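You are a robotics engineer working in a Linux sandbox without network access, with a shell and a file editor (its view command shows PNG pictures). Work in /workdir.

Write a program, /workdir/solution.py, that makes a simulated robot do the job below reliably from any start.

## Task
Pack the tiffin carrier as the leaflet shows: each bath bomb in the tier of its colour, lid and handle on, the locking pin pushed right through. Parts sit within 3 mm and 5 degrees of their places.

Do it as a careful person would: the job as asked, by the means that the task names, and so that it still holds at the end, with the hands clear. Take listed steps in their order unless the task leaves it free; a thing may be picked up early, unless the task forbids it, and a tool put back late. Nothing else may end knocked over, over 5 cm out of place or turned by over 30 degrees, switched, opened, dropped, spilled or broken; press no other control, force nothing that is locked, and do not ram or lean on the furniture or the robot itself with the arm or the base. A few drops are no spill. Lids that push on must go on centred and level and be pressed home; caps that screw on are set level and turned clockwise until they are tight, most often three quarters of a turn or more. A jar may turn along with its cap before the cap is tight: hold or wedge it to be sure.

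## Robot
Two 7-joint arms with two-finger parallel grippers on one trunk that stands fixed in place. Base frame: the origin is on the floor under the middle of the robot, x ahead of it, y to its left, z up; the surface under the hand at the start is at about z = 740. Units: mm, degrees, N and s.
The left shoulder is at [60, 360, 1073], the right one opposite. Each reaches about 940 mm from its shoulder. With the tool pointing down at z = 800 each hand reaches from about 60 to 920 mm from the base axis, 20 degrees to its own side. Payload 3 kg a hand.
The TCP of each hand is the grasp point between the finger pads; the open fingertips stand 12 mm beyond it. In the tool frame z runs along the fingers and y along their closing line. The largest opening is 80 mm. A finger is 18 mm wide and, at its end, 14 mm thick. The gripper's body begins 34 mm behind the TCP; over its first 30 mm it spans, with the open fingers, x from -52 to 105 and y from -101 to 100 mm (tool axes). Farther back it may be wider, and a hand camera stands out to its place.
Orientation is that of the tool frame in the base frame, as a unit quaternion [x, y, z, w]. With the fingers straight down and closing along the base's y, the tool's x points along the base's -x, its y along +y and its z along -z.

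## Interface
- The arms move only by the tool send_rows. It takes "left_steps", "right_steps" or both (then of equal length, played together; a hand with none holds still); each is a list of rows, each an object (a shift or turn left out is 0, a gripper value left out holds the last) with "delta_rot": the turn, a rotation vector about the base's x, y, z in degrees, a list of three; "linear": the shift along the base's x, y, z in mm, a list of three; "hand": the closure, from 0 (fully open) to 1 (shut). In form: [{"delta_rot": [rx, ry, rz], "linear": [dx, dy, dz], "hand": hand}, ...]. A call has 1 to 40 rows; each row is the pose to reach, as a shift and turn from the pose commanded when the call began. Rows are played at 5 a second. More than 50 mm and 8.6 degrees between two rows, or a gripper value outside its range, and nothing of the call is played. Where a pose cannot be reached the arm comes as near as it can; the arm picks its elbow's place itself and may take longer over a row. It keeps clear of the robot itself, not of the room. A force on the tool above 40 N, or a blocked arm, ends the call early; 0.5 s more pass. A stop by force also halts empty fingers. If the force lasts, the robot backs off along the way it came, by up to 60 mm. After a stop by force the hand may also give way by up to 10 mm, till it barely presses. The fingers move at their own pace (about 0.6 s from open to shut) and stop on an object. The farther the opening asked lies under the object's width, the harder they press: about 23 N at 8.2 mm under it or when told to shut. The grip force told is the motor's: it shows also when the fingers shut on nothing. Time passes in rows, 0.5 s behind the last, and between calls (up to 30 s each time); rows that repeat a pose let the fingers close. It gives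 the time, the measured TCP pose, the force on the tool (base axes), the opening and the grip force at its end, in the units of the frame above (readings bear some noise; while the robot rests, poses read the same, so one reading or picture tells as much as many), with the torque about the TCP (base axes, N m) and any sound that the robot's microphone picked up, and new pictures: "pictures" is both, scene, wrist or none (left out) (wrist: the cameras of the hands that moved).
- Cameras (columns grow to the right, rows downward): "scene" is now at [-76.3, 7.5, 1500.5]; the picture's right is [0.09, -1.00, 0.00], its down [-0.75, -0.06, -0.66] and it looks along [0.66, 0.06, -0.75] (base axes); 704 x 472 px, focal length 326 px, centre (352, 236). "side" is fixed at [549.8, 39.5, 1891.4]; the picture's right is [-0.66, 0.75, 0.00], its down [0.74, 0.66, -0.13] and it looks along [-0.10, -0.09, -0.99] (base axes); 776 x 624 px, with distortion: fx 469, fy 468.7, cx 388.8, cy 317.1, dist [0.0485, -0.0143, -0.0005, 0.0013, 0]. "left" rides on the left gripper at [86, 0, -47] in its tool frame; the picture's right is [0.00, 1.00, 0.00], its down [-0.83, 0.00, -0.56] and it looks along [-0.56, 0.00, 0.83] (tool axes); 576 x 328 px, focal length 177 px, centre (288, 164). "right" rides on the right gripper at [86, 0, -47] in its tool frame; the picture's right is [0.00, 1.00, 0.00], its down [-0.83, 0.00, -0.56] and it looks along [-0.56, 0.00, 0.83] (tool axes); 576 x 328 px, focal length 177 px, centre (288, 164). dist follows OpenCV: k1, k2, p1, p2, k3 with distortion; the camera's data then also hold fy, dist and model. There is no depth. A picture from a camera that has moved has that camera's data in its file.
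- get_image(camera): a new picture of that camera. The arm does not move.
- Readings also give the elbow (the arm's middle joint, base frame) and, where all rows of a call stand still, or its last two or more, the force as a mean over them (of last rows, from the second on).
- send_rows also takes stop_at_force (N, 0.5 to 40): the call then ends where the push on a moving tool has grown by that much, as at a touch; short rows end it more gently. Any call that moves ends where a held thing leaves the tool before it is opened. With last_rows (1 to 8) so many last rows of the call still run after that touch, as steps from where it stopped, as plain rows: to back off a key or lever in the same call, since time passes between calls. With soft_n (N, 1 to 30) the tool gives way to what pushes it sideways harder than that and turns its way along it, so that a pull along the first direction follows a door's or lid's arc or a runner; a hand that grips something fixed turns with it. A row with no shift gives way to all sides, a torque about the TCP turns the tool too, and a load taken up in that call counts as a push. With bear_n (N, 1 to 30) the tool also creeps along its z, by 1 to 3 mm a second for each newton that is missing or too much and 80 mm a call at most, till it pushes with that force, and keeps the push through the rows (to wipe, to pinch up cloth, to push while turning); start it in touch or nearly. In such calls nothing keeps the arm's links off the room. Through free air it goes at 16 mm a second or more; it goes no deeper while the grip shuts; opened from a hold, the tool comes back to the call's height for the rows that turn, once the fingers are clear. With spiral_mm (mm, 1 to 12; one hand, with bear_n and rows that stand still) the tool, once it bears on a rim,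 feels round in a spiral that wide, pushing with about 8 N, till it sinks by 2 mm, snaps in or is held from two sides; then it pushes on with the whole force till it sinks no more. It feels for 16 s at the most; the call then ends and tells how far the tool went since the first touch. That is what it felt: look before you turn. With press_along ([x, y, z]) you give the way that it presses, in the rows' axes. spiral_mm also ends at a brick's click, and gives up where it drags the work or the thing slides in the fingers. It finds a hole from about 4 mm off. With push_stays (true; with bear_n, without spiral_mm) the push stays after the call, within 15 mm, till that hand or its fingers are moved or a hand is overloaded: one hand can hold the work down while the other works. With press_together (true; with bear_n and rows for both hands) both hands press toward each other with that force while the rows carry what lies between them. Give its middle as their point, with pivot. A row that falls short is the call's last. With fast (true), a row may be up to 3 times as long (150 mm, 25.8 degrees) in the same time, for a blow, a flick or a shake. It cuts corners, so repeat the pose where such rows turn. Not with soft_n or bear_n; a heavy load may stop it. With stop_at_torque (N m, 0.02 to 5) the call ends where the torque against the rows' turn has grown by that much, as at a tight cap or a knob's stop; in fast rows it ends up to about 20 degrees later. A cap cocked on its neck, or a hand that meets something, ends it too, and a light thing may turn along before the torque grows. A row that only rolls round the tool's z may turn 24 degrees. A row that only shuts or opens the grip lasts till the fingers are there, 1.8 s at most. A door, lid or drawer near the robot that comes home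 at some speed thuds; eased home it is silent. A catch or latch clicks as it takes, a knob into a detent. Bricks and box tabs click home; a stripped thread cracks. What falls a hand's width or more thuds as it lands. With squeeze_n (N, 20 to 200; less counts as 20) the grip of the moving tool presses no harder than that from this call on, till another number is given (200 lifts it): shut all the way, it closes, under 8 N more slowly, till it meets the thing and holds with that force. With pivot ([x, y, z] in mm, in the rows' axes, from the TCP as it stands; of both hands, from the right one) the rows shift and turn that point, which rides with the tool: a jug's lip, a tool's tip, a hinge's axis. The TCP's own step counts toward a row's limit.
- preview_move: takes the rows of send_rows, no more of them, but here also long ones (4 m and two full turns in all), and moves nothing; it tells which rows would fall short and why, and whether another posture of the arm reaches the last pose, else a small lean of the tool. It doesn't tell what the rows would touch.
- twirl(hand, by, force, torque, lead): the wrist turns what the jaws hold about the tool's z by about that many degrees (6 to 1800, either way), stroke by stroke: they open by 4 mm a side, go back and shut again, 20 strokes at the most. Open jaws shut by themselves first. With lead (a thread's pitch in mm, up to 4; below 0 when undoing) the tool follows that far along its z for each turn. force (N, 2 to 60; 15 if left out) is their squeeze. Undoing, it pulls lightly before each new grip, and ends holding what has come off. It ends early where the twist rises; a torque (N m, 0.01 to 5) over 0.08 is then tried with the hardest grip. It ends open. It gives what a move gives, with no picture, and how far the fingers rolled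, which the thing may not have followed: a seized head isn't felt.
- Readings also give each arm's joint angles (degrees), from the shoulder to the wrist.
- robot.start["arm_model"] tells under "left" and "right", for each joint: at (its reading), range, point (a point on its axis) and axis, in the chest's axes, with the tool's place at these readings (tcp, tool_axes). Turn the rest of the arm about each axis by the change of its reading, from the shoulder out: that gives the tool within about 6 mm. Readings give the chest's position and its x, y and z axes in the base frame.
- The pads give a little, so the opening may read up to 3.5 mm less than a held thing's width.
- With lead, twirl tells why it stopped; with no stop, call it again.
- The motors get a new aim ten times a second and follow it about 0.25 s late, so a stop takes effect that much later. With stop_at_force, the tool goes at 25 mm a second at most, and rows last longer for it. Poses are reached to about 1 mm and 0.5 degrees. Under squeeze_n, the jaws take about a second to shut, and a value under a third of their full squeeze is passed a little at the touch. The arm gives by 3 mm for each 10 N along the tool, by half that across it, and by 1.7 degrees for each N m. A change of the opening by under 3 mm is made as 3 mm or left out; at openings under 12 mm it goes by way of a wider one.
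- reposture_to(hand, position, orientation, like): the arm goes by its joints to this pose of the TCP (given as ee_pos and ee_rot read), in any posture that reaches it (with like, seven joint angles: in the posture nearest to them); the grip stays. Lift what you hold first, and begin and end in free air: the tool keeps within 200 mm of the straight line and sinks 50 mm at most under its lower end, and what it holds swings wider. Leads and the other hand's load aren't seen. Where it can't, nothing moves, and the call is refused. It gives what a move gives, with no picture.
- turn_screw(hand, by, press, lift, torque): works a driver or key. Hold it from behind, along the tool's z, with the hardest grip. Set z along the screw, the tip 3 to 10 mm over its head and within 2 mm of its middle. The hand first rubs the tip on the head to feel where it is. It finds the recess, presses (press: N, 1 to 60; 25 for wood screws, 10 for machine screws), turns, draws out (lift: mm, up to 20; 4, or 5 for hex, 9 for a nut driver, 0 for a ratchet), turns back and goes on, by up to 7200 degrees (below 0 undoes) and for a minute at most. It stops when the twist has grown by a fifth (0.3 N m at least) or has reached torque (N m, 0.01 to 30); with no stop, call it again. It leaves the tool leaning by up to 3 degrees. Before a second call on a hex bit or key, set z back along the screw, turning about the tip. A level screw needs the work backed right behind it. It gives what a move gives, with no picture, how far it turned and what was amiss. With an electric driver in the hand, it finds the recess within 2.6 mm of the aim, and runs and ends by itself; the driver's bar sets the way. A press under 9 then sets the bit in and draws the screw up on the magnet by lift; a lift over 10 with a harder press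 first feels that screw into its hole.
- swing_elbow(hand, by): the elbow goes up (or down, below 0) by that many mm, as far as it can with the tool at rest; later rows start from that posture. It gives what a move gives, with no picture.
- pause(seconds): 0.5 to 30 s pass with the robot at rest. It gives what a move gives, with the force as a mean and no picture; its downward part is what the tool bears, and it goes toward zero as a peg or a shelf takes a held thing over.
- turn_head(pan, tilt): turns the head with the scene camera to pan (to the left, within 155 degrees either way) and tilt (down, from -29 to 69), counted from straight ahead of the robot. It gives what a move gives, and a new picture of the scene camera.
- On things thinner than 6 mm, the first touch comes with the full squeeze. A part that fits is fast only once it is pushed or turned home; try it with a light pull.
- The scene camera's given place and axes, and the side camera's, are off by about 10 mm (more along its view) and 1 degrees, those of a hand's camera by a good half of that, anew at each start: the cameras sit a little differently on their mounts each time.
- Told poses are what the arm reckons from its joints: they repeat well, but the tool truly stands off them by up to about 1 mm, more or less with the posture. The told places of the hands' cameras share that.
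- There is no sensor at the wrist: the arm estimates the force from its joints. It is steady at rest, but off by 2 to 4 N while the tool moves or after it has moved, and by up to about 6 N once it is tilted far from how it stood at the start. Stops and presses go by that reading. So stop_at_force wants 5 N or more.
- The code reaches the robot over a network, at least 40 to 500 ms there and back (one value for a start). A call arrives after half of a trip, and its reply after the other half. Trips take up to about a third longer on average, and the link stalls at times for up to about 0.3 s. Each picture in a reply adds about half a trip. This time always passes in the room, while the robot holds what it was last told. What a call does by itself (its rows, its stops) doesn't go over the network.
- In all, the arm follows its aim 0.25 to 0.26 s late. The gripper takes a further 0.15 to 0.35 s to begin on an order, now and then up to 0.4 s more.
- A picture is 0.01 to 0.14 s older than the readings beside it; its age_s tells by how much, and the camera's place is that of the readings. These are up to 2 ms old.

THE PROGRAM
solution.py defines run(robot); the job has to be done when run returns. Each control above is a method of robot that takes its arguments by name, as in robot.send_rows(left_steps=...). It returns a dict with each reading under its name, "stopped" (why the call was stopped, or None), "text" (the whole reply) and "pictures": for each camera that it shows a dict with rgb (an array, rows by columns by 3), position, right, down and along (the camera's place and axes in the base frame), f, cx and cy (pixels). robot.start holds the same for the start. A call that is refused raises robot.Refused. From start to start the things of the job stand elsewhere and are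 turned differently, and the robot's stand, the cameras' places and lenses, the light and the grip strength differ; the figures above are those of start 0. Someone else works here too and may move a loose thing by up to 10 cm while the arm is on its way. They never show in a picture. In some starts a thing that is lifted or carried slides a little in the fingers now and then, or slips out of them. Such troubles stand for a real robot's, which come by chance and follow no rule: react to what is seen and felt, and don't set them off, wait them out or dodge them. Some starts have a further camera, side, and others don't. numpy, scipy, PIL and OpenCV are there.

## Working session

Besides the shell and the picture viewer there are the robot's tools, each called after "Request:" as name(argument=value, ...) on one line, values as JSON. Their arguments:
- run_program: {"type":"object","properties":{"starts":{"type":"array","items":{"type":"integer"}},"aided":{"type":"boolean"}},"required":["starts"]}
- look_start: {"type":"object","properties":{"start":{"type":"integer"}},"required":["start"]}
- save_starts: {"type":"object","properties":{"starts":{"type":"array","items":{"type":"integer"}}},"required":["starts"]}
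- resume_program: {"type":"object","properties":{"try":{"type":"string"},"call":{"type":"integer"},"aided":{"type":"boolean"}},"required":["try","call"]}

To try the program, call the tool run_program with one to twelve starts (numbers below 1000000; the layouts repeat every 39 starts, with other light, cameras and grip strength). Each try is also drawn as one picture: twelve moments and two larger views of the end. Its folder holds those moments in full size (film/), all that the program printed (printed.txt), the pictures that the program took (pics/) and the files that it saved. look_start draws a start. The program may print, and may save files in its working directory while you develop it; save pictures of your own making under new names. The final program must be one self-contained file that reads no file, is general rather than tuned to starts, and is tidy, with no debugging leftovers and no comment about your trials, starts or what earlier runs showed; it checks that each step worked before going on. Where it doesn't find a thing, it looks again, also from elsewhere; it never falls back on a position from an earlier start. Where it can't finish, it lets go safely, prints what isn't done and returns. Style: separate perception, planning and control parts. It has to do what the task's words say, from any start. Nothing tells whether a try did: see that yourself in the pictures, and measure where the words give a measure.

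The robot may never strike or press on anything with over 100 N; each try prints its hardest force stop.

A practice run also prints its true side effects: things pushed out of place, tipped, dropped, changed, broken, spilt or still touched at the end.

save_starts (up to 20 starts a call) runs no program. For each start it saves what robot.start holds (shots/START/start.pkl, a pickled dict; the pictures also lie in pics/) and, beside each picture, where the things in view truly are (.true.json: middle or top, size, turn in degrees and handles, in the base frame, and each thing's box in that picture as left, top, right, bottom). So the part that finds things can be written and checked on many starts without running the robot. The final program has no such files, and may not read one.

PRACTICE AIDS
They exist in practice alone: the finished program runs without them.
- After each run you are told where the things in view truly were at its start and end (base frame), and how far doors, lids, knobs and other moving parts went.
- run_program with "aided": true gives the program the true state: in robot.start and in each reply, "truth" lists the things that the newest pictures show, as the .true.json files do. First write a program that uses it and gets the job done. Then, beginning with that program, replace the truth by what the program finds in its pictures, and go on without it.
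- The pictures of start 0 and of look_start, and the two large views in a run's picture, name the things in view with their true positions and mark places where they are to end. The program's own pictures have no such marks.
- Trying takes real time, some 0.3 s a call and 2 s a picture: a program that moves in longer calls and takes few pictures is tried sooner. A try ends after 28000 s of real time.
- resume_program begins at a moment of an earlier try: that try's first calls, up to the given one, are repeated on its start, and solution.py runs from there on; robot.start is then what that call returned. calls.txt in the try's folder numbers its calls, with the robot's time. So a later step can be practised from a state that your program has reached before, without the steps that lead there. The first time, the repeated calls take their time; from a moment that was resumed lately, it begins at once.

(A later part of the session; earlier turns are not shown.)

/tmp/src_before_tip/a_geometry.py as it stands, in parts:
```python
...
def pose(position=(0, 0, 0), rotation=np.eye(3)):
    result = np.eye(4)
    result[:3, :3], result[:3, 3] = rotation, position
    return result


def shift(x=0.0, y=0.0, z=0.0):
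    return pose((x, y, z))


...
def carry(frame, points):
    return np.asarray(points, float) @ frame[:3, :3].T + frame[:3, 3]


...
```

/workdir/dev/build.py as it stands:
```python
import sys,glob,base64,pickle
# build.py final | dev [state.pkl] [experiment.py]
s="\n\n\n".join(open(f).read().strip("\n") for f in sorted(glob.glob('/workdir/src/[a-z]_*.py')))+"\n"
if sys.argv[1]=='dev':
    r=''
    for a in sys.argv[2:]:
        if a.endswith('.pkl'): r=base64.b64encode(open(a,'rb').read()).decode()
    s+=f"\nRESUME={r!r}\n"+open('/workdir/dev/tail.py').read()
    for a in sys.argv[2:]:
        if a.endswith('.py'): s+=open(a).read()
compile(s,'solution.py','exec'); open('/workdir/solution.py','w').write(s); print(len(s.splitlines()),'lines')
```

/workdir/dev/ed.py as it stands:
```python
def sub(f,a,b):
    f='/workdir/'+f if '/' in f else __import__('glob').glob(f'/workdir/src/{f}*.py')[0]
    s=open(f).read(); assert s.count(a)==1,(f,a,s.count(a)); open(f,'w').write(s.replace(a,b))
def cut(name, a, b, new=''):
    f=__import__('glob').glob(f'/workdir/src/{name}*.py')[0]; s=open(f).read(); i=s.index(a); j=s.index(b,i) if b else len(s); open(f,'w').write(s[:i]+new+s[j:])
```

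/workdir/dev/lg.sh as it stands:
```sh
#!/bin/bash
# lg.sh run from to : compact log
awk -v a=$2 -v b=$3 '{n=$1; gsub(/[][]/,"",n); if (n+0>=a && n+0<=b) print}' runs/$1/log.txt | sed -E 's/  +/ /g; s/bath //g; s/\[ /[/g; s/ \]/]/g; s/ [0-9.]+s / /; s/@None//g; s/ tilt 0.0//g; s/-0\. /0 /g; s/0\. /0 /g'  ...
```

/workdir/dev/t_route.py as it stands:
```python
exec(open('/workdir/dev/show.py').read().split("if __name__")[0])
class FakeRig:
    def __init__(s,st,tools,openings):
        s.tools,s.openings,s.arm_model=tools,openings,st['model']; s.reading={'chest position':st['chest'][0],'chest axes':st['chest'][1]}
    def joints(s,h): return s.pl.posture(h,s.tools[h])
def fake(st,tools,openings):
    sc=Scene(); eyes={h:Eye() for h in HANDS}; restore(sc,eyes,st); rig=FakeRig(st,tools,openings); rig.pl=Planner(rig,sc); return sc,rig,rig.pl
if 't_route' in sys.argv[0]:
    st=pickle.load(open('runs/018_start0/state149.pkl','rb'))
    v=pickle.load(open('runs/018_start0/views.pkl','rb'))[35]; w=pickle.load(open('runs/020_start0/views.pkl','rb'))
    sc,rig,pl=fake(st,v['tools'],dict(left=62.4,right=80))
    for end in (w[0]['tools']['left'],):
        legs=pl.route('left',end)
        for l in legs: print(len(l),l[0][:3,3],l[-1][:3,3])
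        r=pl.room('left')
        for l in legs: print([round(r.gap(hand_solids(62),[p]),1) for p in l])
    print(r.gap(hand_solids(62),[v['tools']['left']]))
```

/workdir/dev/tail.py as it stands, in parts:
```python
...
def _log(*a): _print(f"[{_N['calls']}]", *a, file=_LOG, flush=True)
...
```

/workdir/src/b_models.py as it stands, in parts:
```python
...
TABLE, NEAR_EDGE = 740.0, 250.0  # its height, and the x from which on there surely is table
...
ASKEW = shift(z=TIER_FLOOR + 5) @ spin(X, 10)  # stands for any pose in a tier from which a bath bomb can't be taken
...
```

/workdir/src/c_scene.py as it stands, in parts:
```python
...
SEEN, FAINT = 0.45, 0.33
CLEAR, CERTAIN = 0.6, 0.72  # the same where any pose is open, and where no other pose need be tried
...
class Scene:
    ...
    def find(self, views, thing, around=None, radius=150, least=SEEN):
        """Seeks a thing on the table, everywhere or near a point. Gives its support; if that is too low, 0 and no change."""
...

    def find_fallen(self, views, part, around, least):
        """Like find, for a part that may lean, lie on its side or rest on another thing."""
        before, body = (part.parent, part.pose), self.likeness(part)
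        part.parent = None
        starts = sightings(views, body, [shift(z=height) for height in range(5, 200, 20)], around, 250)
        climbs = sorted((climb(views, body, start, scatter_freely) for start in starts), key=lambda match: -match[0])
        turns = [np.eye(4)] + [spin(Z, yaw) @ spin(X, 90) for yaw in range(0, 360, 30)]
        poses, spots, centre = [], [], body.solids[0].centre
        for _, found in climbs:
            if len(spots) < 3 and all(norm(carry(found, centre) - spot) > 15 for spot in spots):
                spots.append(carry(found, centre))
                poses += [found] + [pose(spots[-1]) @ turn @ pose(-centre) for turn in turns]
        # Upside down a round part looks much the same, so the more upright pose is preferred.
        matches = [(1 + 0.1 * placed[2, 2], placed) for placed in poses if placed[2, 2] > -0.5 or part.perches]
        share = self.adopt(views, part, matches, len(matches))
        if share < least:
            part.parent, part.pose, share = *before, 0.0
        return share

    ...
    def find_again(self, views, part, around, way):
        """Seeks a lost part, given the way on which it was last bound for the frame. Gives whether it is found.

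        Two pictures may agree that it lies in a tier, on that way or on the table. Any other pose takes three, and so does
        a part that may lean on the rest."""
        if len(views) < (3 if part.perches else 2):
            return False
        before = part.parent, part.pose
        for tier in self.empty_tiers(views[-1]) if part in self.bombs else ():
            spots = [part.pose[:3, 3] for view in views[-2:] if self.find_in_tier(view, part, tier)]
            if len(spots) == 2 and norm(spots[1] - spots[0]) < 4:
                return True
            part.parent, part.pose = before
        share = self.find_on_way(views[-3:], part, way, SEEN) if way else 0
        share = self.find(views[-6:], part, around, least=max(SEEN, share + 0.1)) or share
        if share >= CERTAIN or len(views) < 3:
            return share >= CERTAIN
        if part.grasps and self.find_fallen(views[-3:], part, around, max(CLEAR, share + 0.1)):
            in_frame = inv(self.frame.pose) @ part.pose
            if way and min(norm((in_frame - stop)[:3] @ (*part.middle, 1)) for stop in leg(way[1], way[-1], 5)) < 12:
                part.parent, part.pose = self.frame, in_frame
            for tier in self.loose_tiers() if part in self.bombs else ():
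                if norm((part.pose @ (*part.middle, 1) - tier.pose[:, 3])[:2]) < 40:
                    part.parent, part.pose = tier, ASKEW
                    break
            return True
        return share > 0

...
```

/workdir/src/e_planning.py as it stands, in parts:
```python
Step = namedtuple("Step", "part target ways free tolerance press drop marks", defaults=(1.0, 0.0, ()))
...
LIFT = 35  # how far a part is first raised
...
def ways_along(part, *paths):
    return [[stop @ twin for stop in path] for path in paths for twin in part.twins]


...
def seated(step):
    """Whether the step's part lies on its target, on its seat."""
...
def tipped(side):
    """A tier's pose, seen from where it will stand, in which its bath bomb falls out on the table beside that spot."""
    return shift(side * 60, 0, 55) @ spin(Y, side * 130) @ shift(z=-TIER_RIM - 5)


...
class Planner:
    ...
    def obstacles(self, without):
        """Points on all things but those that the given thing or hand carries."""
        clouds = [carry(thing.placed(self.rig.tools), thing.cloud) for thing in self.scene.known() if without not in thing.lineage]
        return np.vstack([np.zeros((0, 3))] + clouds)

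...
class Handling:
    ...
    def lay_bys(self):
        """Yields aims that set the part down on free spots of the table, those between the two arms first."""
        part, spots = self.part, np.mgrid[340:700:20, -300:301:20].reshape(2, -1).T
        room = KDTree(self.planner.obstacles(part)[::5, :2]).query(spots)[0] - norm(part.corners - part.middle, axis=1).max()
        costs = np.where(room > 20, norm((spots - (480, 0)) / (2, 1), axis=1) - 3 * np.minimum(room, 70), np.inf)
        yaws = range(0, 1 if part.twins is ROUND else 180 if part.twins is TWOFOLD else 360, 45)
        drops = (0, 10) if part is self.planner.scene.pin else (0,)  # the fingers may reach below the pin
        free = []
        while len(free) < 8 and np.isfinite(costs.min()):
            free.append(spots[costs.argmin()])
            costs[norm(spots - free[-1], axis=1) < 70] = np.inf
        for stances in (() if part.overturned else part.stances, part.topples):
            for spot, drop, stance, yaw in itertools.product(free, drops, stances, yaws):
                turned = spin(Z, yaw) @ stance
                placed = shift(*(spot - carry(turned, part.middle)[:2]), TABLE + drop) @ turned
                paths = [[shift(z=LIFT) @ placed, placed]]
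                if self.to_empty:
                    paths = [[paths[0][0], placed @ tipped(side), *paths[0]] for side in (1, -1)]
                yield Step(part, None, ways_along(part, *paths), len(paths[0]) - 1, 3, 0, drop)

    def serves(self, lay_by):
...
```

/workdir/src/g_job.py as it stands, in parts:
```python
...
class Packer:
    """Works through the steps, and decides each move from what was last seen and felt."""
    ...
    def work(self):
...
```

```bash
cd /workdir && dev/lg.sh 067_start193 260 430 'cpu\|elbow\|reposture\|route\|align\| at \|track\|ADVANCE' 200 | head -110
```

```text
[261] go left [417. 68. 1012.] [0.3 0.3] [28 -11 11 140 2 51 37] dq 11.0
[264] go left [510 52. 1012.] [0.7 0.2] [30 4 5 123 0 53 -165] dq 5.0
[265] FIND [1, 2] blue tier 0.7248322147651006 ERR [-1. -0.2 0.] -0.1
[266] grip left 16 -> 16.0 0.0
[267] go left [458. 61. 838.] [0.3 0.2] [41 16 -4 138 2 26 -67] dq 4.0
[268] pic [3] blue tier [499.8 52.3 740.] yaw -102.3 sup 0.65/143 ERR [-0.2 0.3 0.] -0.3
[268] in_tier 3 blue tier True [15. 9.5] ERR [-1.1 1.6 -15.8] T52
[268] TROUBLE an earlier step has come undone
[269] grip left 16 -> 16.0 0.0
[270] go left [459. 61. 838.] [0.7 0.2] [41 16 -4 138 2 26 -67] dq 4.0
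[271] pic [4] blue tier [499.8 51.9 740.] yaw -102.1 sup 0.66/143 ERR [-0.2 -0.1 0.] -0.1
[271] in_tier 4 blue tier True [15. 9.5] ERR [-1.1 1.3 -15.8] T52
[272] slide True miss [-0.1 0.2 0.2 -0.1 -0.1 0.] F [0.5 0.4 2.2]
[273] pic [4, 5] blue tier [499.7 52. 740.] yaw -102.2 sup 0.64/286 ERR [-0.3 0 0.] -0.2
[274] slide True miss [-0.2 0.3 0.2 -0.1 -0.1 0.] F [-0.1 0.5 1.9]
[275] grip left 0 -> 3.2 35.0
[277] pic [6] blue tier@left slip [-0.2 -0.8 1.6 0.5 0.2 -0.2] sup 0.58/150 ERR [-0.2 0.2 -0.3] -0.1 T1
[278] go left [460 41. 820.] [0.4 0.3] [26 21 12 135 -9 25 -135] dq 13.0
[279] pic [7] blue tier@left slip [-0.8 -0.6 1.2 0.8 0.4 -0.3] sup 0.61/148 ERR [-0.2 0.6 -1.] 0.3 T1
[279] left [0.2 0.2 0 -0.6 0.2 -0.3]
[280] slide True miss [0.4 0.1 -0.1 0 0 -0.3] F [-0.1 1.7 0.1]
[281] pic [8] blue tier@left slip [-0.5 -0.1 1.1 1.1 0.4 -0.2] sup 0.58/148 ERR [-0.4 0.5 -0.9] 0.3 T1
[283] grip left 12.1 -> 12.1 0.0
[285] pic [9] blue tier [459.3 0 740.] yaw 179.9 sup 0.66/140 ERR [0.3 0 0.] -0.1
[286] in_tier 10 blue tier True [14.5 10.] ERR [1.7 0.1 -15.8] T51
[287] go left [453. 14. 838.] [0.3 0.2] [31 19 10 134 16 24 -84] dq 4.0
[288] pic [10, 11] blue tier [459.1 0.2 740.] yaw 179.9 sup 0.70/295 ERR [0.1 0.2 0.] -0.1
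[288] in_tier 11 blue tier False [14.5 10.] ERR [1.6 0.2 -15.8] T51
[289] go left [469. -14. 838.] [0.3 0.2] [24 27 18 120 -4 44 -146] dq 16.0
[290] pic [10, 11, 12] blue tier [459.2 -0.1 740.] yaw 179.7 sup 0.68/446 ERR [0.2 -0.1 0.] -0.3
[290] in_tier 12 blue tier True [13. 9.5] ERR [3.1 0.5 -15.8] T51
[292] go left [425. 7. 838.] [0.5 0.2] [60 17 -14 142 13 12 -5] dq 15.0
[293] pic [10, 11, 12, 13] blue tier [459.2 -0.3 740.] yaw 179.7 sup 0.70/580 ERR [0.2 -0.3 0.] -0.3
[293] in_tier 13 blue tier False [13.8 9.8] ERR [2.4 0 -15.8] T51
[294] grip right 44 -> 43.9 0.1
[297] go left [400 430 1330.] [0.6 0.4] [19 -36 -19 112 -11 102 1] dq 31.0
[299] go right [459. 0 828.] [0.5 0.3] [16 24 25 129 -21 30 22] dq 26.0
[300] pic [14] blue tier [459.1 -0.9 740.] yaw 179.8 sup 0.84/148 ERR [0.1 -0.9 0.] -0.2
[300] in_tier 14 blue tier True [11. 3.] ERR [5.1 6.1 -15.8] T51
[300] TROUBLE the blue bomb has moved
[301] grip left 44 -> 44.1 0.1
[304] go right [400 -430 1330.] [0.4 0.3] [-11 -33 0 112 0 101 -11] dq 0.0
[306] go left [459. -1. 828.] [0.6 0.3] [36 22 5 130 -4 29 60] dq 6.0
[307] pic [15] blue tier [459.3 -0.3 740.] yaw 179.5 sup 0.77/154 ERR [0.3 -0.3 0.] -0.5
[307] in_tier 15 blue tier True [5.5 11.] ERR [10.7 -1.3 -15.8] T51
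[307] TROUBLE the blue bomb has moved
[308] grip right 44 -> 43.9 0.0
[311] go left [400 430 1330.] [0.5 0.2] [18 -36 -18 112 -10 102 1] dq 30.0
[313] go right [459. 0 828.] [0.7 0.4] [17 24 23 129 -20 30 -7] dq 25.0
[314] pic [16] blue tier [459. -1. 740.] yaw 179.8 sup 0.94/150 ERR [0 -1. 0.] -0.2
[314] in_tier 16 blue tier False [5.5 11.] ERR [10.4 -2. -15.8] T51
[314] LOSE blue bomb {'name': 'blue bomb', 'centre': [443.0, -10.0, 773.0], 'size': [49.0, 49.0, 22.0], 'yaw': -57.0, 'tilt': 51, 'foot_top_z': [746.0, 800.0]}
[314] TROUBLE the blue bomb isn't in its tier
[315] go right [405. -12. 892.] [0.4 0.3] [25 8 20 139 -5 34 49] dq 20.0
[318] go right [462. -59. 892.] [0.8 0.3] [10 10 26 137 -8 34 -57] dq 26.0
[319] in_tier 17 blue tier False [453.4 -12.] ERR [10.4 -2. -22.8] T51
[319] in_tier 18 blue tier False [453.4 -12.] ERR [10.4 -2. -22.8] T51
[319] FIND [17, 18] blue bomb 0.0 ERR [10.4 -2. -22.8] T51
[320] go right [499. 4. 892.] [0.6 0.3] [2 24 39 122 -22 41 -145] dq 39.0
[321] in_tier 18 blue tier False [453.4 -12.] ERR [10.4 -2. -22.8] T51
[321] in_tier 19 blue tier True [15. 9.5] ERR [1.1 0 -15.8] T51
[321] FIND [17, 18, 19] blue bomb 0.0 ERR [10.4 -2. -22.8] T51
[321] FALLEN [17, 18, 19] blue bomb [457.1 -21.1 770.2] yaw 92.5 tilt 90.9 0.83 ERR [24.3 -10.7 -3.] T51 1s
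[322] grip right 16 -> 16.0 0.0
[325] go right [497. -43. 822.] [0.7 0.3] [11 45 21 95 7 82 -152] dq 16.0
[326] pic [20] blue tier [459. -0.6 740.] yaw 179.7 sup 0.57/154 ERR [0 -0.6 0.] -0.3
[327] slide True miss [-0.3 0.3 0.3 0.2 0 -0.1] F [-0.3 2.1 0.4]
[328] FIND [21] blue tier 0.0 ERR [0.6 -0.7 0.] -0.3
[328] pic [20, 21] blue tier [459.6 -0.7 740.] yaw 179.7 sup 0.40/332 ERR [0.6 -0.7 0.] -0.3
[329] STOPPED send_rows stopped in row 7 (right hand): the force on the tool changed by as much as was asked; the 
[329] slide False miss [-7.2 0.4 -7. 0.1 1.1 0.3] F [0.2 1.3 -0.1]
[330] TROUBLE the hand met something on its way to the blue tier
[331] grip right 16 -> 16.0 0.1
[334] go right [498. -43. 822.] [0.5 0.3] [11 45 21 94 7 83 -152] dq 16.0
[335] pic [22] blue tier [458.5 -0.5 740.] yaw 179.8 sup 0.69/152 ERR [-0.5 -0.5 0.] -0.2
[336] slide True miss [-0.1 -0.2 -0.5 0.1 -0.3 -0.] F [0 2.2 0.1]
[337] pic [22, 23] blue tier [459.1 -0.4 740.] yaw 179.7 sup 0.57/333 ERR [0.1 -0.4 0.] -0.3
[338] STOPPED send_rows stopped in row 6 (right hand): the force on the tool changed by as much as was asked; the 
[338] slide False miss [-8.4 -0.3 -8. 0 0.4 0.] F [0 2.5 0.5]
[339] TROUBLE the hand met something on its way to the blue tier
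[340] grip right 16 -> 16.0 0.1
[344] go right [498. -43. 822.] [0.3 0.1] [10 45 23 94 6 82 -151] dq 18.0
[345] pic [24] blue tier [458.3 -0.6 740.] yaw 180.0 sup 0.69/153 ERR [-0.7 -0.6 0.] -0.0
[346] slide True miss [0.1 0.4 -0.3 0.1 -0.2 -0.1] F [0.3 2.8 0.3]
[347] pic [24, 25] blue tier [458.6 -0.5 740.] yaw 179.7 sup 0.58/333 ERR [-0.4 -0.5 0.] -0.3
[348] STOPPED send_rows stopped in row 5 (right hand): the force on the tool changed by as much as was asked; the 
[348] slide False miss [-9.2 0.1 -9.1 0.1 0 -0.3] F [-0.5 2.1 1.4]
[349] TROUBLE the hand met something on its way to the blue tier
[350] grip left 16 -> 16.0 0.1
[354] go right [400 -430 1330.] [0.5 0.3] [-44 -36 20 112 12 103 -25] dq 33.0
[360] go left [497. -43. 822.] [0.3 0.3] [45 52 -14 79 33 93 -159] dq 21.0
[361] pic [26] blue tier [456.3 0.8 740.] yaw 179.8 sup 0.50/158 ERR [-2.7 0.8 0.] -0.2
[362] slide True miss [0 -0.8 -0.3 -0.3 0 0.1] F [0.2 0.8 -0.4]
[363] pic [26, 27] blue tier [458.8 -0.2 740.] yaw 179.8 sup 0.57/350 ERR [-0.2 -0.2 0.] -0.2
[364] slide True miss [-0.7 0.1 -0.4 -0.2 0.1 0.] F [-1.9 -0.6 2.2]
[365] grip left 0 -> 2.9 34.8
[367] pic [28] blue tier@left slip [-0.9 -1.3 0.9 -1.6 -0.8 -1.4] sup 0.57/178 ERR [-1.2 1.1 0.1] -0.2
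[369] go left [461. -44. 818.] [0.6 0.2] [50 47 -16 89 34 88 -162] dq 22.0
[370] pic [29] blue tier@left slip [-1. -1.3 1.6 -1.4 -0.8 -1.2] sup 0.57/176 ERR [-0.9 1.1 0.7] -1.2 T1
[370] left [0.9 -0.1 0.3 0.1 0.1 0.2]
[371] slide True miss [-0.1 0.7 0.3 -0.1 0.1 0.1] F [0.7 0.7 2.8]
[372] pic [30] blue tier@left slip [0.3 -0.6 1. -0.5 -1.4 -3.2] sup 0.78/180 ERR [0.4 0.3 -0.] 0.7 T130
[372] left [0.9 0.1 0.6 1.8 -0.4 -0.9]
[373] slide True miss [0.3 0.3 0.4 0.4 -0.1 -0.2] F [-0.3 -1.4 -0.7]
[374] pic [31] blue tier@left slip [-0.9 -1.5 1.7 -0.5 -1. -2.2] sup 0.59/178 ERR [-1.1 1.2 0.1] -0.5 T1
[374] left [1. 0.2 0.9 1.1 0.3 0.5]
[375] slide True miss [0.3 0.3 -0.3 0.2 -0.1 -0.2] F [-0.9 -0.8 1.5]
[376] pic [32] blue tier@left slip [-0.9 -1.3 1.3 -0.1 -1.7 -2.9] sup 0.51/176 ERR [-1.3 1.4 0.8] -1.4 T1
[378] grip left 11.7 -> 11.7 0.0
[380] pic [33] blue tier [458.4 0.1 740.] yaw -179.9 sup 0.52/163 ERR [-1.6 1.1 0.] 0.1
```

```bash
cd /workdir && cat > /tmp/e1.py <<'EOF'
exec(open('dev/ed.py').read())
sub('e_planning', '''        room = KDTree(self.planner.obstacles(part)[::5, :2]).query(spots)[0] - norm(part.corners - part.middle, axis=1).max()
''', '''        nearest = KDTree(self.planner.obstacles(part)[::5, :2]).query
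        room = nearest(spots)[0] - norm(part.corners - part.middle, axis=1).max()
''')
sub('e_planning', '''                paths = [[shift(z=LIFT) @ placed, placed]]
                if self.to_empty:
                    paths = [[paths[0][0], placed @ tipped(side), *paths[0]] for side in (1, -1)]
                yield Step(part, None, ways_along(part, *paths), len(paths[0]) - 1, 3, 0, drop)
''', '''                lowering = [shift(z=LIFT) @ placed, placed]
                if not self.to_empty:
                    yield Step(part, None, ways_along(part, lowering), 1, 3, 0, drop)
                for side in (1, -1) * self.to_empty:
                    landing = carry(placed, X * side * 150)[:2]
                    if landing[0] > NEAR_EDGE + 120 and nearest(landing)[0] > 50:
                        yield Step(part, None, ways_along(part, [lowering[0], placed @ tipped(side), *lowering]), 3, 3, 0, drop)
''')
sub('c_scene', '''    def find_fallen(self, views, part, around, least):''', '''    def find_fallen(self, views, part, around, radius, least):''')
sub('c_scene', '''for height in range(5, 200, 20)], around, 250)''', '''for height in range(5, 200, 20)], around, radius)''')
sub('c_scene', '''        share = self.find(views[-6:], part, around, least=max(SEEN, share + 0.1)) or share
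''', '''        share = self.find(views[-6:], part, around, 200, max(SEEN, share + 0.1)) or share
''')
sub('c_scene', '''        if part.grasps and self.find_fallen(views[-3:], part, around, max(CLEAR, share + 0.1)):
''', '''        # A bath bomb that shows on the table isn't sought elsewhere: a piece of its own tier might look as much like it.
        area = (part.pose[:3, 3], 30) if share and part in self.bombs else (around, 250)
        if part.grasps and self.find_fallen(views[-3:], part, *area, max(CLEAR, share + 0.1)):
''')
EOF
python /tmp/e1.py && cat dev/t_w5.py && ls runs/067_start193/*.pkl | head -40
```

```text
exec(open('/workdir/dev/t_route.py').read().split("if 't_route'")[0]); FakeRig.miss=Rig.miss
for f in sys.argv[1:]:
    st=pickle.load(open(f,'rb'))
    sc,rig,pl=fake(st,{h:parking(h) for h in HANDS},dict(left=44,right=44))
    steps=leaflet_steps(sc); step=next(s for s in steps if not seated(s))
    if step.part not in sc.bombs: step=steps[steps.index(step)-1]
    step.part.parent,step.part.pose=step.target,ASKEW
    t=time.time(); c=pl.taking(step,[]); print(f,step.target.pose[:2,3],c and (c[0],c[1],c[2].cost), round(time.time()-t))
runs/067_start193/state260.pkl
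runs/067_start193/state265.pkl
runs/067_start193/state268.pkl
runs/067_start193/state277.pkl
runs/067_start193/state293.pkl
runs/067_start193/state300.pkl
runs/067_start193/state307.pkl
runs/067_start193/state314.pkl
runs/067_start193/state321.pkl
runs/067_start193/state330.pkl
runs/067_start193/state339.pkl
runs/067_start193/state349.pkl
runs/067_start193/state367.pkl
runs/067_start193/state390.pkl
runs/067_start193/state408.pkl
runs/067_start193/state417.pkl
runs/067_start193/state428.pkl
runs/067_start193/state439.pkl
runs/067_start193/state463.pkl
runs/067_start193/state469.pkl
runs/067_start193/state480.pkl
runs/067_start193/state486.pkl
runs/067_start193/state490.pkl
runs/067_start193/state494.pkl
runs/067_start193/state498.pkl
runs/067_start193/state500.pkl
runs/067_start193/state502.pkl
runs/067_start193/state504.pkl
runs/067_start193/state506.pkl
runs/067_start193/state508.pkl
runs/067_start193/state523.pkl
runs/067_start193/views.pkl
```

```bash
cd /workdir && python - <<'EOF'
exec(open('dev/ed.py').read())
sub('e_planning', "for side in (1, -1) * self.to_empty:", "for side in (1, -1) if self.to_empty else ():")
EOF
python dev/build.py dev && ls runs | grep -E '^(054|061)' && ls runs/061_start173/*.pkl runs/054*/*.pkl | tr '\n' ' ' ; timeout 560 python dev/t_w5.py runs/067_start193/state321.pkl runs/061_start173/state246.pkl $(ls runs/066_start19[4-9]/state*.pkl | awk 'NR%25==5')
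```

```text
2171 lines
054_start165
061_start170
061_start171
061_start172
061_start173
061_start174
061_start175
061_start176
061_start177
061_start178
061_start179
runs/054_start165/state153.pkl runs/054_start165/state156.pkl runs/054_start165/state165.pkl runs/054_start165/state178.pkl runs/054_start165/state188.pkl runs/054_start165/state200.pkl runs/054_start165/state212.pkl runs/054_start165/state223.pkl runs/054_start165/state232.pkl runs/054_start165/state233.pkl runs/054_start165/state237.pkl runs/054_start165/state240.pkl runs/054_start165/state251.pkl runs/054_start165/state266.pkl runs/054_start165/state277.pkl runs/054_start165/state288.pkl runs/054_start165/state298.pkl runs/054_start165/state300.pkl runs/054_start165/state305.pkl runs/054_start165/state310.pkl runs/054_start165/state321.pkl runs/054_start165/state324.pkl runs/054_start165/state388.pkl runs/054_start165/state454.pkl runs/054_start165/state520.pkl runs/054_start165/state586.pkl runs/054_start165/views.pkl runs/061_start173/state106.pkl runs/061_start173/state118.pkl runs/061_start173/state129.pkl runs/061_start173/state133.pkl runs/061_start173/state139.pkl runs/061_start173/state150.pkl runs/061_start173/state161.pkl runs/061_start173/state170.pkl runs/061_start173/state191.pkl runs/061_start173/state205.pkl runs/061_start173/state211.pkl runs/061_start173/state226.pkl runs/061_start173/state240.pkl runs/061_start173/state246.pkl runs/061_start173/state260.pkl runs/061_start173/state273.pkl runs/061_start173/state285.pkl runs/061_start173/state290.pkl runs/061_start173/state350.pkl runs/061_start173/state355.pkl runs/061_start173/state370.pkl runs/061_start173/state380.pkl runs/061_start173/state396.pkl runs/061_start173/state410.pkl runs/061_start173/state421.pkl runs/061_start173/state473.pkl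 runs/061_start173/state508.pkl runs/061_start173/state546.pkl runs/061_start173/state559.pkl runs/061_start173/state65.pkl runs/061_start173/state78.pkl runs/061_start173/state83.pkl runs/061_start173/state90.pkl runs/061_start173/state99.pkl runs/061_start173/views.pkl runs/067_start193/state321.pkl [459.22  -0.71] (blue tier, 'left', 90) 4
runs/061_start173/state246.pkl [369.11 284.64] (yellow tier, 'right', 0) 2
runs/066_start194/state151.pkl [-0.21 41.25] (green tier, 'left', 0) 1
runs/066_start195/state110.pkl [524.79 248.39] (yellow tier, 'left', 90) 2
runs/066_start195/state417.pkl [641.23  42.89] None 0
runs/066_start196/state268.pkl [331.88 250.09] (blue tier, 'left', 115) 1
runs/066_start197/state240.pkl [336.98 180.11] (pink tier, 'left', 0) 2
runs/066_start198/state212.pkl [760.98 197.09] (pink tier, 'left', 115) 2
runs/066_start199/state202.pkl [496.49 265.35] (pink tier, 'right', 115) 1
```

```bash
cd /workdir && cat dev/x7.py && python dev/build.py dev runs/066_start193/state260.pkl dev/x7.py
```

```text
def experiment(p):
    """Normal work, but only up to the next stacked part."""
    k = p.steps.index(p.due())
    p.steps = p.steps[:k + 2 - k % 2 if k < 8 else k + 1]
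    Packer.work(p)
2178 lines
```

Request:
resume_program(try="066_start193", call=260, aided=true)

```text
start 193: the program ran to its end; ended at 1542 s after 264 calls; force stops 0; side effects: tk blue on the floor; picture: runs/068_start193/film.png
truly, at the start (base frame, mm): tiffin frame middle [592.0, 128.0, 834.0], turned -58.0 degrees; green tier middle [616.0, 463.0, 759.0], turned 54.0 degrees; green bath bomb middle [353.0, 110.0, 751.0], turned -178.0 degrees; yellow tier middle [438.0, 257.0, 759.0], turned 117.0 degrees; yellow bath bomb middle [402.0, -275.0, 751.0], turned 177.0 degrees; pink tier middle [630.0, 296.0, 759.0], turned -85.0 degrees; pink bath bomb middle [394.0, 26.0, 751.0], turned -16.0 degrees; blue tier middle [456.0, 473.0, 759.0], turned -110.0 degrees; blue bath bomb middle [392.0, -54.0, 751.0], turned 105.0 degrees; tiffin lid middle [526.0, -244.0, 755.0], turned -89.0 degrees; tiffin handle middle [690.0, -48.0, 782.0], turned 170.0 degrees; locking pin middle [657.0, -144.0, 745.0], turned 80.0 degrees; handle rest middle [621.0, -60.0, 752.0], turned -98.0 degrees; leaflet middle [863.0, 138.0, 873.0], turned -88.0 degrees
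truly, at the end (base frame, mm): tiffin frame middle [591.0, 128.0, 834.0], turned -57.0 degrees; green tier middle [591.0, 128.0, 765.0], turned -57.0 degrees; yellow tier middle [591.0, 128.0, 799.0], turned 123.0 degrees; pink tier middle [591.0, 128.0, 833.0], turned -57.0 degrees; pink bath bomb middle [590.0, 128.0, 832.0], turned 24.0 degrees; blue bath bomb middle [403.0, -37.0, 751.0], turned 106.0 degrees; tiffin lid middle [526.0, -244.0, 755.0], turned -89.0 degrees; tiffin handle middle [690.0, -48.0, 782.0], turned 170.0 degrees; locking pin middle [657.0, -144.0, 745.0], turned 80.0 degrees
calls 524 pics 84 undone [blue tier] troubles ["296:left arm didn't get there: stopped in row 12", '347:blue tier is nowhere to be seen', '407:blue tier is nowhere to be seen', '463:blue tier is nowhere to be seen', '523:blue tier is nowhere to be seen'] moves ['266:blue tier:124', '268:blue tier:96', '272:blue tier:495', '282:blue tier:288', '285:blue tier:163']
```

```bash
cd /workdir && dev/lg.sh 068_start193 260 300 'cpu\|elbow\|reposture\|align\| at \|track' 240 | head -50; sed -n 255,275p runs/068_start193/calls.txt | cut -c1-200; sed -n 255,275p runs/067_start193/calls.txt | cut -c1-200
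```

```text
[260] ADVANCE blue tier None [blue tier]
[260] route left [496. 67. 965.] [417. 68. 1012.] [6] 0s
[262] go left [417. 68. 1012.] [0.4 0.2] [26 -11 13 140 3 51 37] dq 13.0
[263] route left [417. 68. 1012.] [510 52. 1012.] [26] 0s
[265] go left [510 52. 1012.] [0.4 0.3] [28 3 6 124 -1 53 -165] dq 6.0
[266] TRUEMOVE blue tier [417. 109. 980 -178. 5.] -> [496. 14. 979. -18. 5.] tool [510.1 51.6 1011.7]
[266] FIND [1, 2] blue tier 0.0 ERR [-31.3 54.3 -220.] -8.2 T5
[266] route left [510 52. 1012.] [473. 116. 1012.] [13] 0s
[267] go left [473. 116. 1012.] [0.8 0.5] [24 -7 6 136 1 51 -70] dq 6.0
[268] TRUEMOVE blue tier [496. 14. 979. -18. 5.] -> [513. 108. 979. 82. 6.] tool [473.2 115.4 1011.3]
[268] FIND [1, 2, 3] blue tier 0.0 ERR [-48.3 -39.7 -220.] 71.8 T6
[268] FALLEN [1, 2, 3] blue tier [464.7 68.3 740.] yaw -26.2 0.0 ERR [-48.3 -39.7 -220.] 71.8 T6 5s
[268] route left [473. 115. 1011.] [400 430 1330.] [13] 0s
[269] go left [400 430 1330.] [0.3 0.3] [-2 -33 -6 112 -3 101 -8] dq 10.0
[269] route right [400 -430 1330.] [417. 68. 1012.] [17] 0s
[271] go right [417. 68. 1012.] [0.3 0.1] [1 8 51 121 -8 54 56] dq 51.0
[272] TRUEMOVE blue tier [513. 108. 979. 82. 6.] -> [400 470 1297. -178. 6.] tool [416.4 68.1 1012.1]
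[272] FIND [1, 2, 3, 4] blue tier 0.0 ERR [64.7 -401.7 -538.] -28.2 T6
[272] FALLEN [2, 3, 4] blue tier [464.7 68.3 740.] yaw -26.2 0.0 ERR [64.7 -401.7 -538.] -28.2 T6 5s
[272] route right [416. 68. 1012.] [473. 21. 1012.] [13] 0s
[273] go right [473. 21. 1012.] [0.1 0.1] [-15 12 60 120 -12 55 -49] dq 60.0
[274] FIND [1, 2, 3, 4, 5] blue tier 0.0 ERR [63.7 -401.7 -538.] -28.2 T6
[274] FALLEN [3, 4, 5] blue tier [464.7 68.3 740.] yaw -26.2 0.0 ERR [63.7 -401.7 -538.] -28.2 T6 5s
[274] route right [473. 21. 1012.] [510 85. 1012.] [13] 0s
[276] go right [510 85. 1012.] [0.4 0.2] [13 21 36 104 -14 60 -146] dq 36.0
[277] FIND [1, 2, 3, 4, 5, 6] blue tier 0.0 ERR [64.7 -401.7 -537.] -28.2 T6
[277] FALLEN [4, 5, 6] blue tier [464.7 68.3 740.] yaw -26.2 0.0 ERR [64.7 -401.7 -537.] -28.2 T6 4s
[277] route right [510 85. 1012.] [400 -430 1330.] [25] 0s
[279] go right [400 -430 1330.] [0.4 0.4] [-33 -34 13 112 7 102 -20] dq 21.0
[279] route left [400 430 1330.] [400 330 1060.] [9] 0s
[281] go left [400 330 1060.] [0.5 0.2] [2 -37 3 155 2 62 3] dq 3.0
[282] TRUEMOVE blue tier [400 470 1296. -178. 6.] -> [401. 370 1026. -178. 6.] tool [400 329.7 1059.6]
[282] FIND [2, 3, 4, 5, 6, 7] blue tier 0.0 ERR [63.7 -301.7 -267.] -28.2 T6
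[282] FALLEN [5, 6, 7] blue tier [464.7 68.3 740.] yaw -26.2 0.0 ERR [63.7 -301.7 -267.] -28.2 T6 4s
[282] route left [400 330 1060.] [520 400 1060.] [9] 0s
[284] go left [520 400 1060.] [0.5 0.3] [11 -15 -15 136 -4 58 -72] dq 16.0
[285] TRUEMOVE blue tier [401. 370 1026. -178. 6.] -> [558. 413. 1027. 112. 6.] tool [519.9 399.8 1060.4]
[285] FIND [3, 4, 5, 6, 7, 8] blue tier 0.0 ERR [-93.3 -344.7 -268.] 41.8 T6
[285] FALLEN [6, 7, 8] blue tier [464.7 68.3 740.] yaw -26.2 0.0 ERR [-93.3 -344.7 -268.] 41.8 T6 4s
[285] route left [520 400 1060.] [620 200 1060.] [13] 0s
[286] go left [620 200 1060.] [0.8 0.4] [24 7 -8 112 1 62 -155] dq 8.0
[287] TRUEMOVE blue tier [558. 413. 1027. 112. 6.] -> [626. 160 1027. 12. 6.] tool [620.5 199.7 1060.5]
[287] FIND [4, 5, 6, 7, 8, 9] blue tier 0.0 ERR [-161.3 -91.7 -268.] -38.2 T6
[287] FALLEN [7, 8, 9] blue tier [464.7 68.3 740.] yaw -26.2 0.0 ERR [-161.3 -91.7 -268.] -38.2 T6 4s
[287] route left [620 200 1060.] [540 80 1060.] [11] 0s
[290] go left [540 80 1060.] [0.7 0.3] [33 2 -2 118 0 60 -59] dq 2.0
[291] TRUEMOVE blue tier [626. 160 1027. 12. 6.] -> [580 80 1027. 92. 6.] tool [539.6 79.8 1060.6]
[291] FIND [5, 6, 7, 8, 9, 10] blue tier 0.0 ERR [-115.3 -11.7 -268.] 61.8 T6
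[291] FALLEN [8, 9, 10] blue tier [464.7 68.3 740.] yaw -26.2 0.0 ERR [-115.3 -11.7 -268.] 61.8 T6 4s
[291] route left [540 80 1061.] [440 40 1060.] [13] 0s
255 487.8 s send_rows
256 490.6 s send_rows
257 492.0 s send_rows
258 492.3 s get_image
259 498.3 s send_rows
260 502.2 s send_rows
261 505.3 s send_rows
262 506.6 s send_rows
263 506.9 s get_image
264 511.2 s send_rows
265 514.7 s send_rows
266 515.0 s get_image
267 519.8 s send_rows
268 520.2 s get_image
269 530.2 s send_rows
270 534.2 s send_rows
271 535.9 s send_rows
272 536.2 s get_image
273 546.6 s send_rows
274 546.9 s get_image
275 556.0 s send_rows
255 487.8 s send_rows
256 490.6 s send_rows
257 492.0 s send_rows
258 492.3 s get_image
259 498.3 s send_rows
260 501.2 s send_rows
261 503.8 s send_rows
262 504.2 s get_image
263 508.5 s send_rows
264 512.0 s send_rows
265 512.3 s get_image
266 515.5 s send_rows
267 519.1 s send_rows
268 519.4 s get_image
269 535.2 s send_rows
270 536.5 s send_rows
271 536.8 s get_image
272 539.7 s send_rows
273 540.0 s get_image
274 543.2 s send_rows
275 545.9 s send_rows
```

```bash
cd /workdir && cat > dev/x8.py <<'EOF'


def experiment(p):
    """The first two bath bombs are declared stuck once they are in their tiers."""
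    p.steps = p.steps[:4]
    done, advance = set(), p.advance
    def adv(step):
        advance(step)
        if step.part in p.scene.bombs and seated(step) and step.part not in done:
            done.add(step.part); step.part.pose = ASKEW; _log("  INJECT ASKEW", step.part)
    p.advance = adv
    Packer.work(p)
EOF
python dev/build.py dev dev/x8.py
```

```text
2183 lines
```

Request:
run_program(starts=[200,201,202,203], aided=true)

```text
start 200: the program ran to its end; ended at 326 s after 188 calls; force stops 0; side effects: none; picture: runs/069_start200/film.png
truly, at the start (base frame, mm): tiffin frame middle [480.0, 19.0, 834.0], turned -3.0 degrees; green tier middle [596.0, 369.0, 759.0], turned 84.0 degrees; green bath bomb middle [330.0, 28.0, 751.0], turned -179.0 degrees; yellow tier middle [419.0, 144.0, 759.0], turned -98.0 degrees; yellow bath bomb middle [360.0, -296.0, 751.0], turned -70.0 degrees; pink tier middle [592.0, 155.0, 759.0], turned -162.0 degrees; pink bath bomb middle [446.0, -210.0, 751.0], turned 153.0 degrees; blue tier middle [420.0, 287.0, 759.0], turned -114.0 degrees; blue bath bomb middle [518.0, -97.0, 751.0], turned -48.0 degrees; tiffin lid middle [496.0, -331.0, 755.0], turned 176.0 degrees; tiffin handle middle [548.0, -221.0, 778.0], turned 0.0 degrees; locking pin middle [614.0, -140.0, 763.0], turned -62.0 degrees; handle rest middle [633.0, -126.0, 752.0], turned -62.0 degrees; leaflet middle [852.0, 2.0, 873.0], turned -93.0 degrees
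truly, at the end (base frame, mm): tiffin frame middle [480.0, 19.0, 834.0], turned -3.0 degrees; green tier middle [547.0, 428.0, 759.0], turned -20.0 degrees; green bath bomb middle [613.0, 329.0, 751.0], turned 13.0 degrees; yellow tier middle [419.0, 144.0, 759.0], turned -98.0 degrees; yellow bath bomb middle [360.0, -296.0, 751.0], turned -70.0 degrees; pink tier middle [592.0, 155.0, 759.0], turned -162.0 degrees; pink bath bomb middle [446.0, -210.0, 751.0], turned 153.0 degrees; blue tier middle [385.0, 256.0, 759.0], turned -100.0 degrees; blue bath bomb middle [518.0, -97.0, 751.0], turned -48.0 degrees; tiffin lid middle [496.0, -331.0, 755.0], turned 176.0 degrees; tiffin handle middle [548.0, -221.0, 778.0], turned 0.0 degrees; locking pin middle [614.0, -140.0, 763.0], turned -62.0 degrees
calls 188 pics 39 undone [green bath bomb, green tier, yellow bath bomb] troubles ['68:green bomb has left fingers', "84:green bomb isn't where it was", "132:green tier isn't over its place", "137:left arm didn't get there: it fell short", "139:left arm didn't get there: it fell short", "141:left arm didn't get there: it fell short", "143:left arm didn't get there: it fell short", "145:left arm didn't get there: it fell short"] moves ['72:green bath bomb:5', '84:green bath bomb:76', '88:green bath bomb:24']

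start 201: the program ran to its end; ended at 847 s after 291 calls; force stops 0; side effects: tk green on the floor; tk bomb green broken; picture: runs/069_start201/film.png
truly, at the start (base frame, mm): tiffin frame middle [741.0, 162.0, 834.0], turned -124.0 degrees; green tier middle [817.0, 505.0, 759.0], turned 84.0 degrees; green bath bomb middle [564.0, 101.0, 751.0], turned -142.0 degrees; yellow tier middle [561.0, 289.0, 759.0], turned -121.0 degrees; yellow bath bomb middle [478.0, -113.0, 751.0], turned -87.0 degrees; pink tier middle [723.0, 354.0, 759.0], turned -62.0 degrees; pink bath bomb middle [487.0, 14.0, 751.0], turned 123.0 degrees; blue tier middle [641.0, 536.0, 759.0], turned -106.0 degrees; blue bath bomb middle [601.0, 7.0, 751.0], turned 53.0 degrees; tiffin lid middle [663.0, -259.0, 755.0], turned -166.0 degrees; tiffin handle middle [788.0, -78.0, 753.0], turned -62.0 degrees; locking pin middle [686.0, -91.0, 763.0], turned -86.0 degrees; handle rest middle [709.0, -86.0, 752.0], turned -86.0 degrees
truly, at the end (base frame, mm): tiffin frame middle [741.0, 162.0, 834.0], turned -124.0 degrees; green tier middle [1093.0, 75.0, 19.0], turned -98.0 degrees; green bath bomb middle [-7949.0, -2243.0, -60005.0], turned -33.0 degrees; yellow tier middle [561.0, 289.0, 759.0], turned -121.0 degrees; yellow bath bomb middle [478.0, -113.0, 751.0], turned -87.0 degrees; pink tier middle [714.0, 361.0, 759.0], turned -61.0 degrees; pink bath bomb middle [487.0, 14.0, 751.0], turned 123.0 degrees; blue tier middle [641.0, 536.0, 759.0], turned -106.0 degrees; blue bath bomb middle [601.0, 7.0, 751.0], turned 53.0 degrees; tiffin lid middle [663.0, -259.0, 755.0], turned -166.0 degrees; tiffin handle middle [788.0, -78.0, 753.0],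 turned -62.0 degrees; locking pin middle [686.0, -91.0, 763.0], turned -86.0 degrees
calls 291 pics 90 undone [green bath bomb, green tier, yellow bath bomb] troubles ["119:green tier isn't where it was", '178:green tier is nowhere to be seen', '236:green tier is nowhere to be seen', '290:green tier is nowhere to be seen'] moves ['102:pink tier:12']

start 202: the program ran to its end; ended at 317 s after 164 calls; force stops 0; side effects: none; picture: runs/069_start202/film.png
truly, at the start (base frame, mm): tiffin frame middle [497.0, 24.0, 834.0], turned 4.0 degrees; green tier middle [628.0, 379.0, 759.0], turned -160.0 degrees; green bath bomb middle [390.0, -16.0, 751.0], turned -22.0 degrees; yellow tier middle [316.0, 167.0, 759.0], turned 58.0 degrees; yellow bath bomb middle [437.0, -210.0, 751.0], turned -149.0 degrees; pink tier middle [533.0, 177.0, 759.0], turned 105.0 degrees; pink bath bomb middle [356.0, -104.0, 751.0], turned 137.0 degrees; blue tier middle [321.0, 358.0, 759.0], turned 60.0 degrees; blue bath bomb middle [436.0, -115.0, 751.0], turned -9.0 degrees; tiffin lid middle [589.0, -346.0, 755.0], turned 45.0 degrees; tiffin handle middle [618.0, -134.0, 778.0], turned -103.0 degrees; locking pin middle [517.0, -148.0, 763.0], turned -89.0 degrees; handle rest middle [540.0, -144.0, 752.0], turned -89.0 degrees; leaflet middle [780.0, -59.0, 873.0], turned -86.0 degrees
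truly, at the end (base frame, mm): tiffin frame middle [497.0, 24.0, 834.0], turned 4.0 degrees; green tier middle [381.0, 240.0, 759.0], turned 56.0 degrees; green bath bomb middle [372.0, 230.0, 758.0], turned -116.0 degrees; yellow tier middle [315.0, 166.0, 759.0], turned 58.0 degrees; yellow bath bomb middle [437.0, -210.0, 751.0], turned -149.0 degrees; pink tier middle [533.0, 177.0, 759.0], turned 105.0 degrees; pink bath bomb middle [356.0, -104.0, 751.0], turned 137.0 degrees; blue tier middle [321.0, 358.0, 759.0], turned 60.0 degrees; blue bath bomb middle [436.0, -115.0, 751.0], turned -9.0 degrees; tiffin lid middle [589.0, -346.0, 755.0], turned 45.0 degrees; tiffin handle middle [618.0, -134.0, 778.0], turned -103.0 degrees; locking pin middle [517.0, -148.0, 763.0], turned -89.0 degrees
calls 164 pics 32 undone [green bath bomb, green tier, yellow bath bomb] troubles ["100:green tier isn't over its place", "105:left arm didn't get there: it fell short", "107:left arm didn't get there: it fell short", "109:left arm didn't get there: it fell short", "111:left arm didn't get there: it fell short", "113:left arm didn't get there: it fell short", "115:left arm didn't get there: it fell short", "117:left arm didn't get there: it fell short"] moves []

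start 203: the program ran to its end; ended at 241 s after 111 calls; force stops 0; side effects: none; picture: runs/069_start203/film.png
truly, at the start (base frame, mm): tiffin frame middle [685.0, -28.0, 834.0], turned 164.0 degrees; green tier middle [714.0, 370.0, 759.0], turned -34.0 degrees; green bath bomb middle [519.0, -54.0, 751.0], turned -41.0 degrees; yellow tier middle [445.0, 90.0, 759.0], turned -69.0 degrees; yellow bath bomb middle [382.0, -166.0, 751.0], turned -44.0 degrees; pink tier middle [683.0, 144.0, 759.0], turned -178.0 degrees; pink bath bomb middle [390.0, -34.0, 751.0], turned 137.0 degrees; blue tier middle [504.0, 282.0, 759.0], turned -89.0 degrees; blue bath bomb middle [487.0, -172.0, 751.0], turned 156.0 degrees; tiffin lid middle [503.0, -328.0, 755.0], turned 172.0 degrees; tiffin handle middle [722.0, -224.0, 782.0], turned -140.0 degrees; locking pin middle [626.0, -194.0, 763.0], turned -82.0 degrees; handle rest middle [648.0, -187.0, 752.0], turned -82.0 degrees
truly, at the end (base frame, mm): tiffin frame middle [685.0, -28.0, 834.0], turned 164.0 degrees; green tier middle [379.0, 300.0, 759.0], turned 89.0 degrees; green bath bomb middle [379.0, 317.0, 758.0], turned 108.0 degrees; yellow tier middle [445.0, 90.0, 759.0], turned -69.0 degrees; yellow bath bomb middle [382.0, -166.0, 751.0], turned -44.0 degrees; pink tier middle [683.0, 144.0, 759.0], turned -178.0 degrees; pink bath bomb middle [390.0, -34.0, 751.0], turned 137.0 degrees; blue tier middle [504.0, 282.0, 759.0], turned -89.0 degrees; blue bath bomb middle [487.0, -172.0, 751.0], turned 156.0 degrees; tiffin lid middle [503.0, -328.0, 755.0], turned 172.0 degrees; tiffin handle middle [722.0, -224.0, 782.0], turned -140.0 degrees; locking pin middle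 [626.0, -194.0, 763.0], turned -82.0 degrees
calls 111 pics 31 undone [green bath bomb, green tier, yellow bath bomb] troubles ["107:green tier isn't over its place", '108:there is no way to put green tier down', '108:there is no way to put green tier down', '108:there is no way to put green tier down', '108:there is no way to put green tier down', '108:there is no way to put green tier down', '108:there is no way to put green tier down', '108:there is no way to put green tier down'] moves []
```

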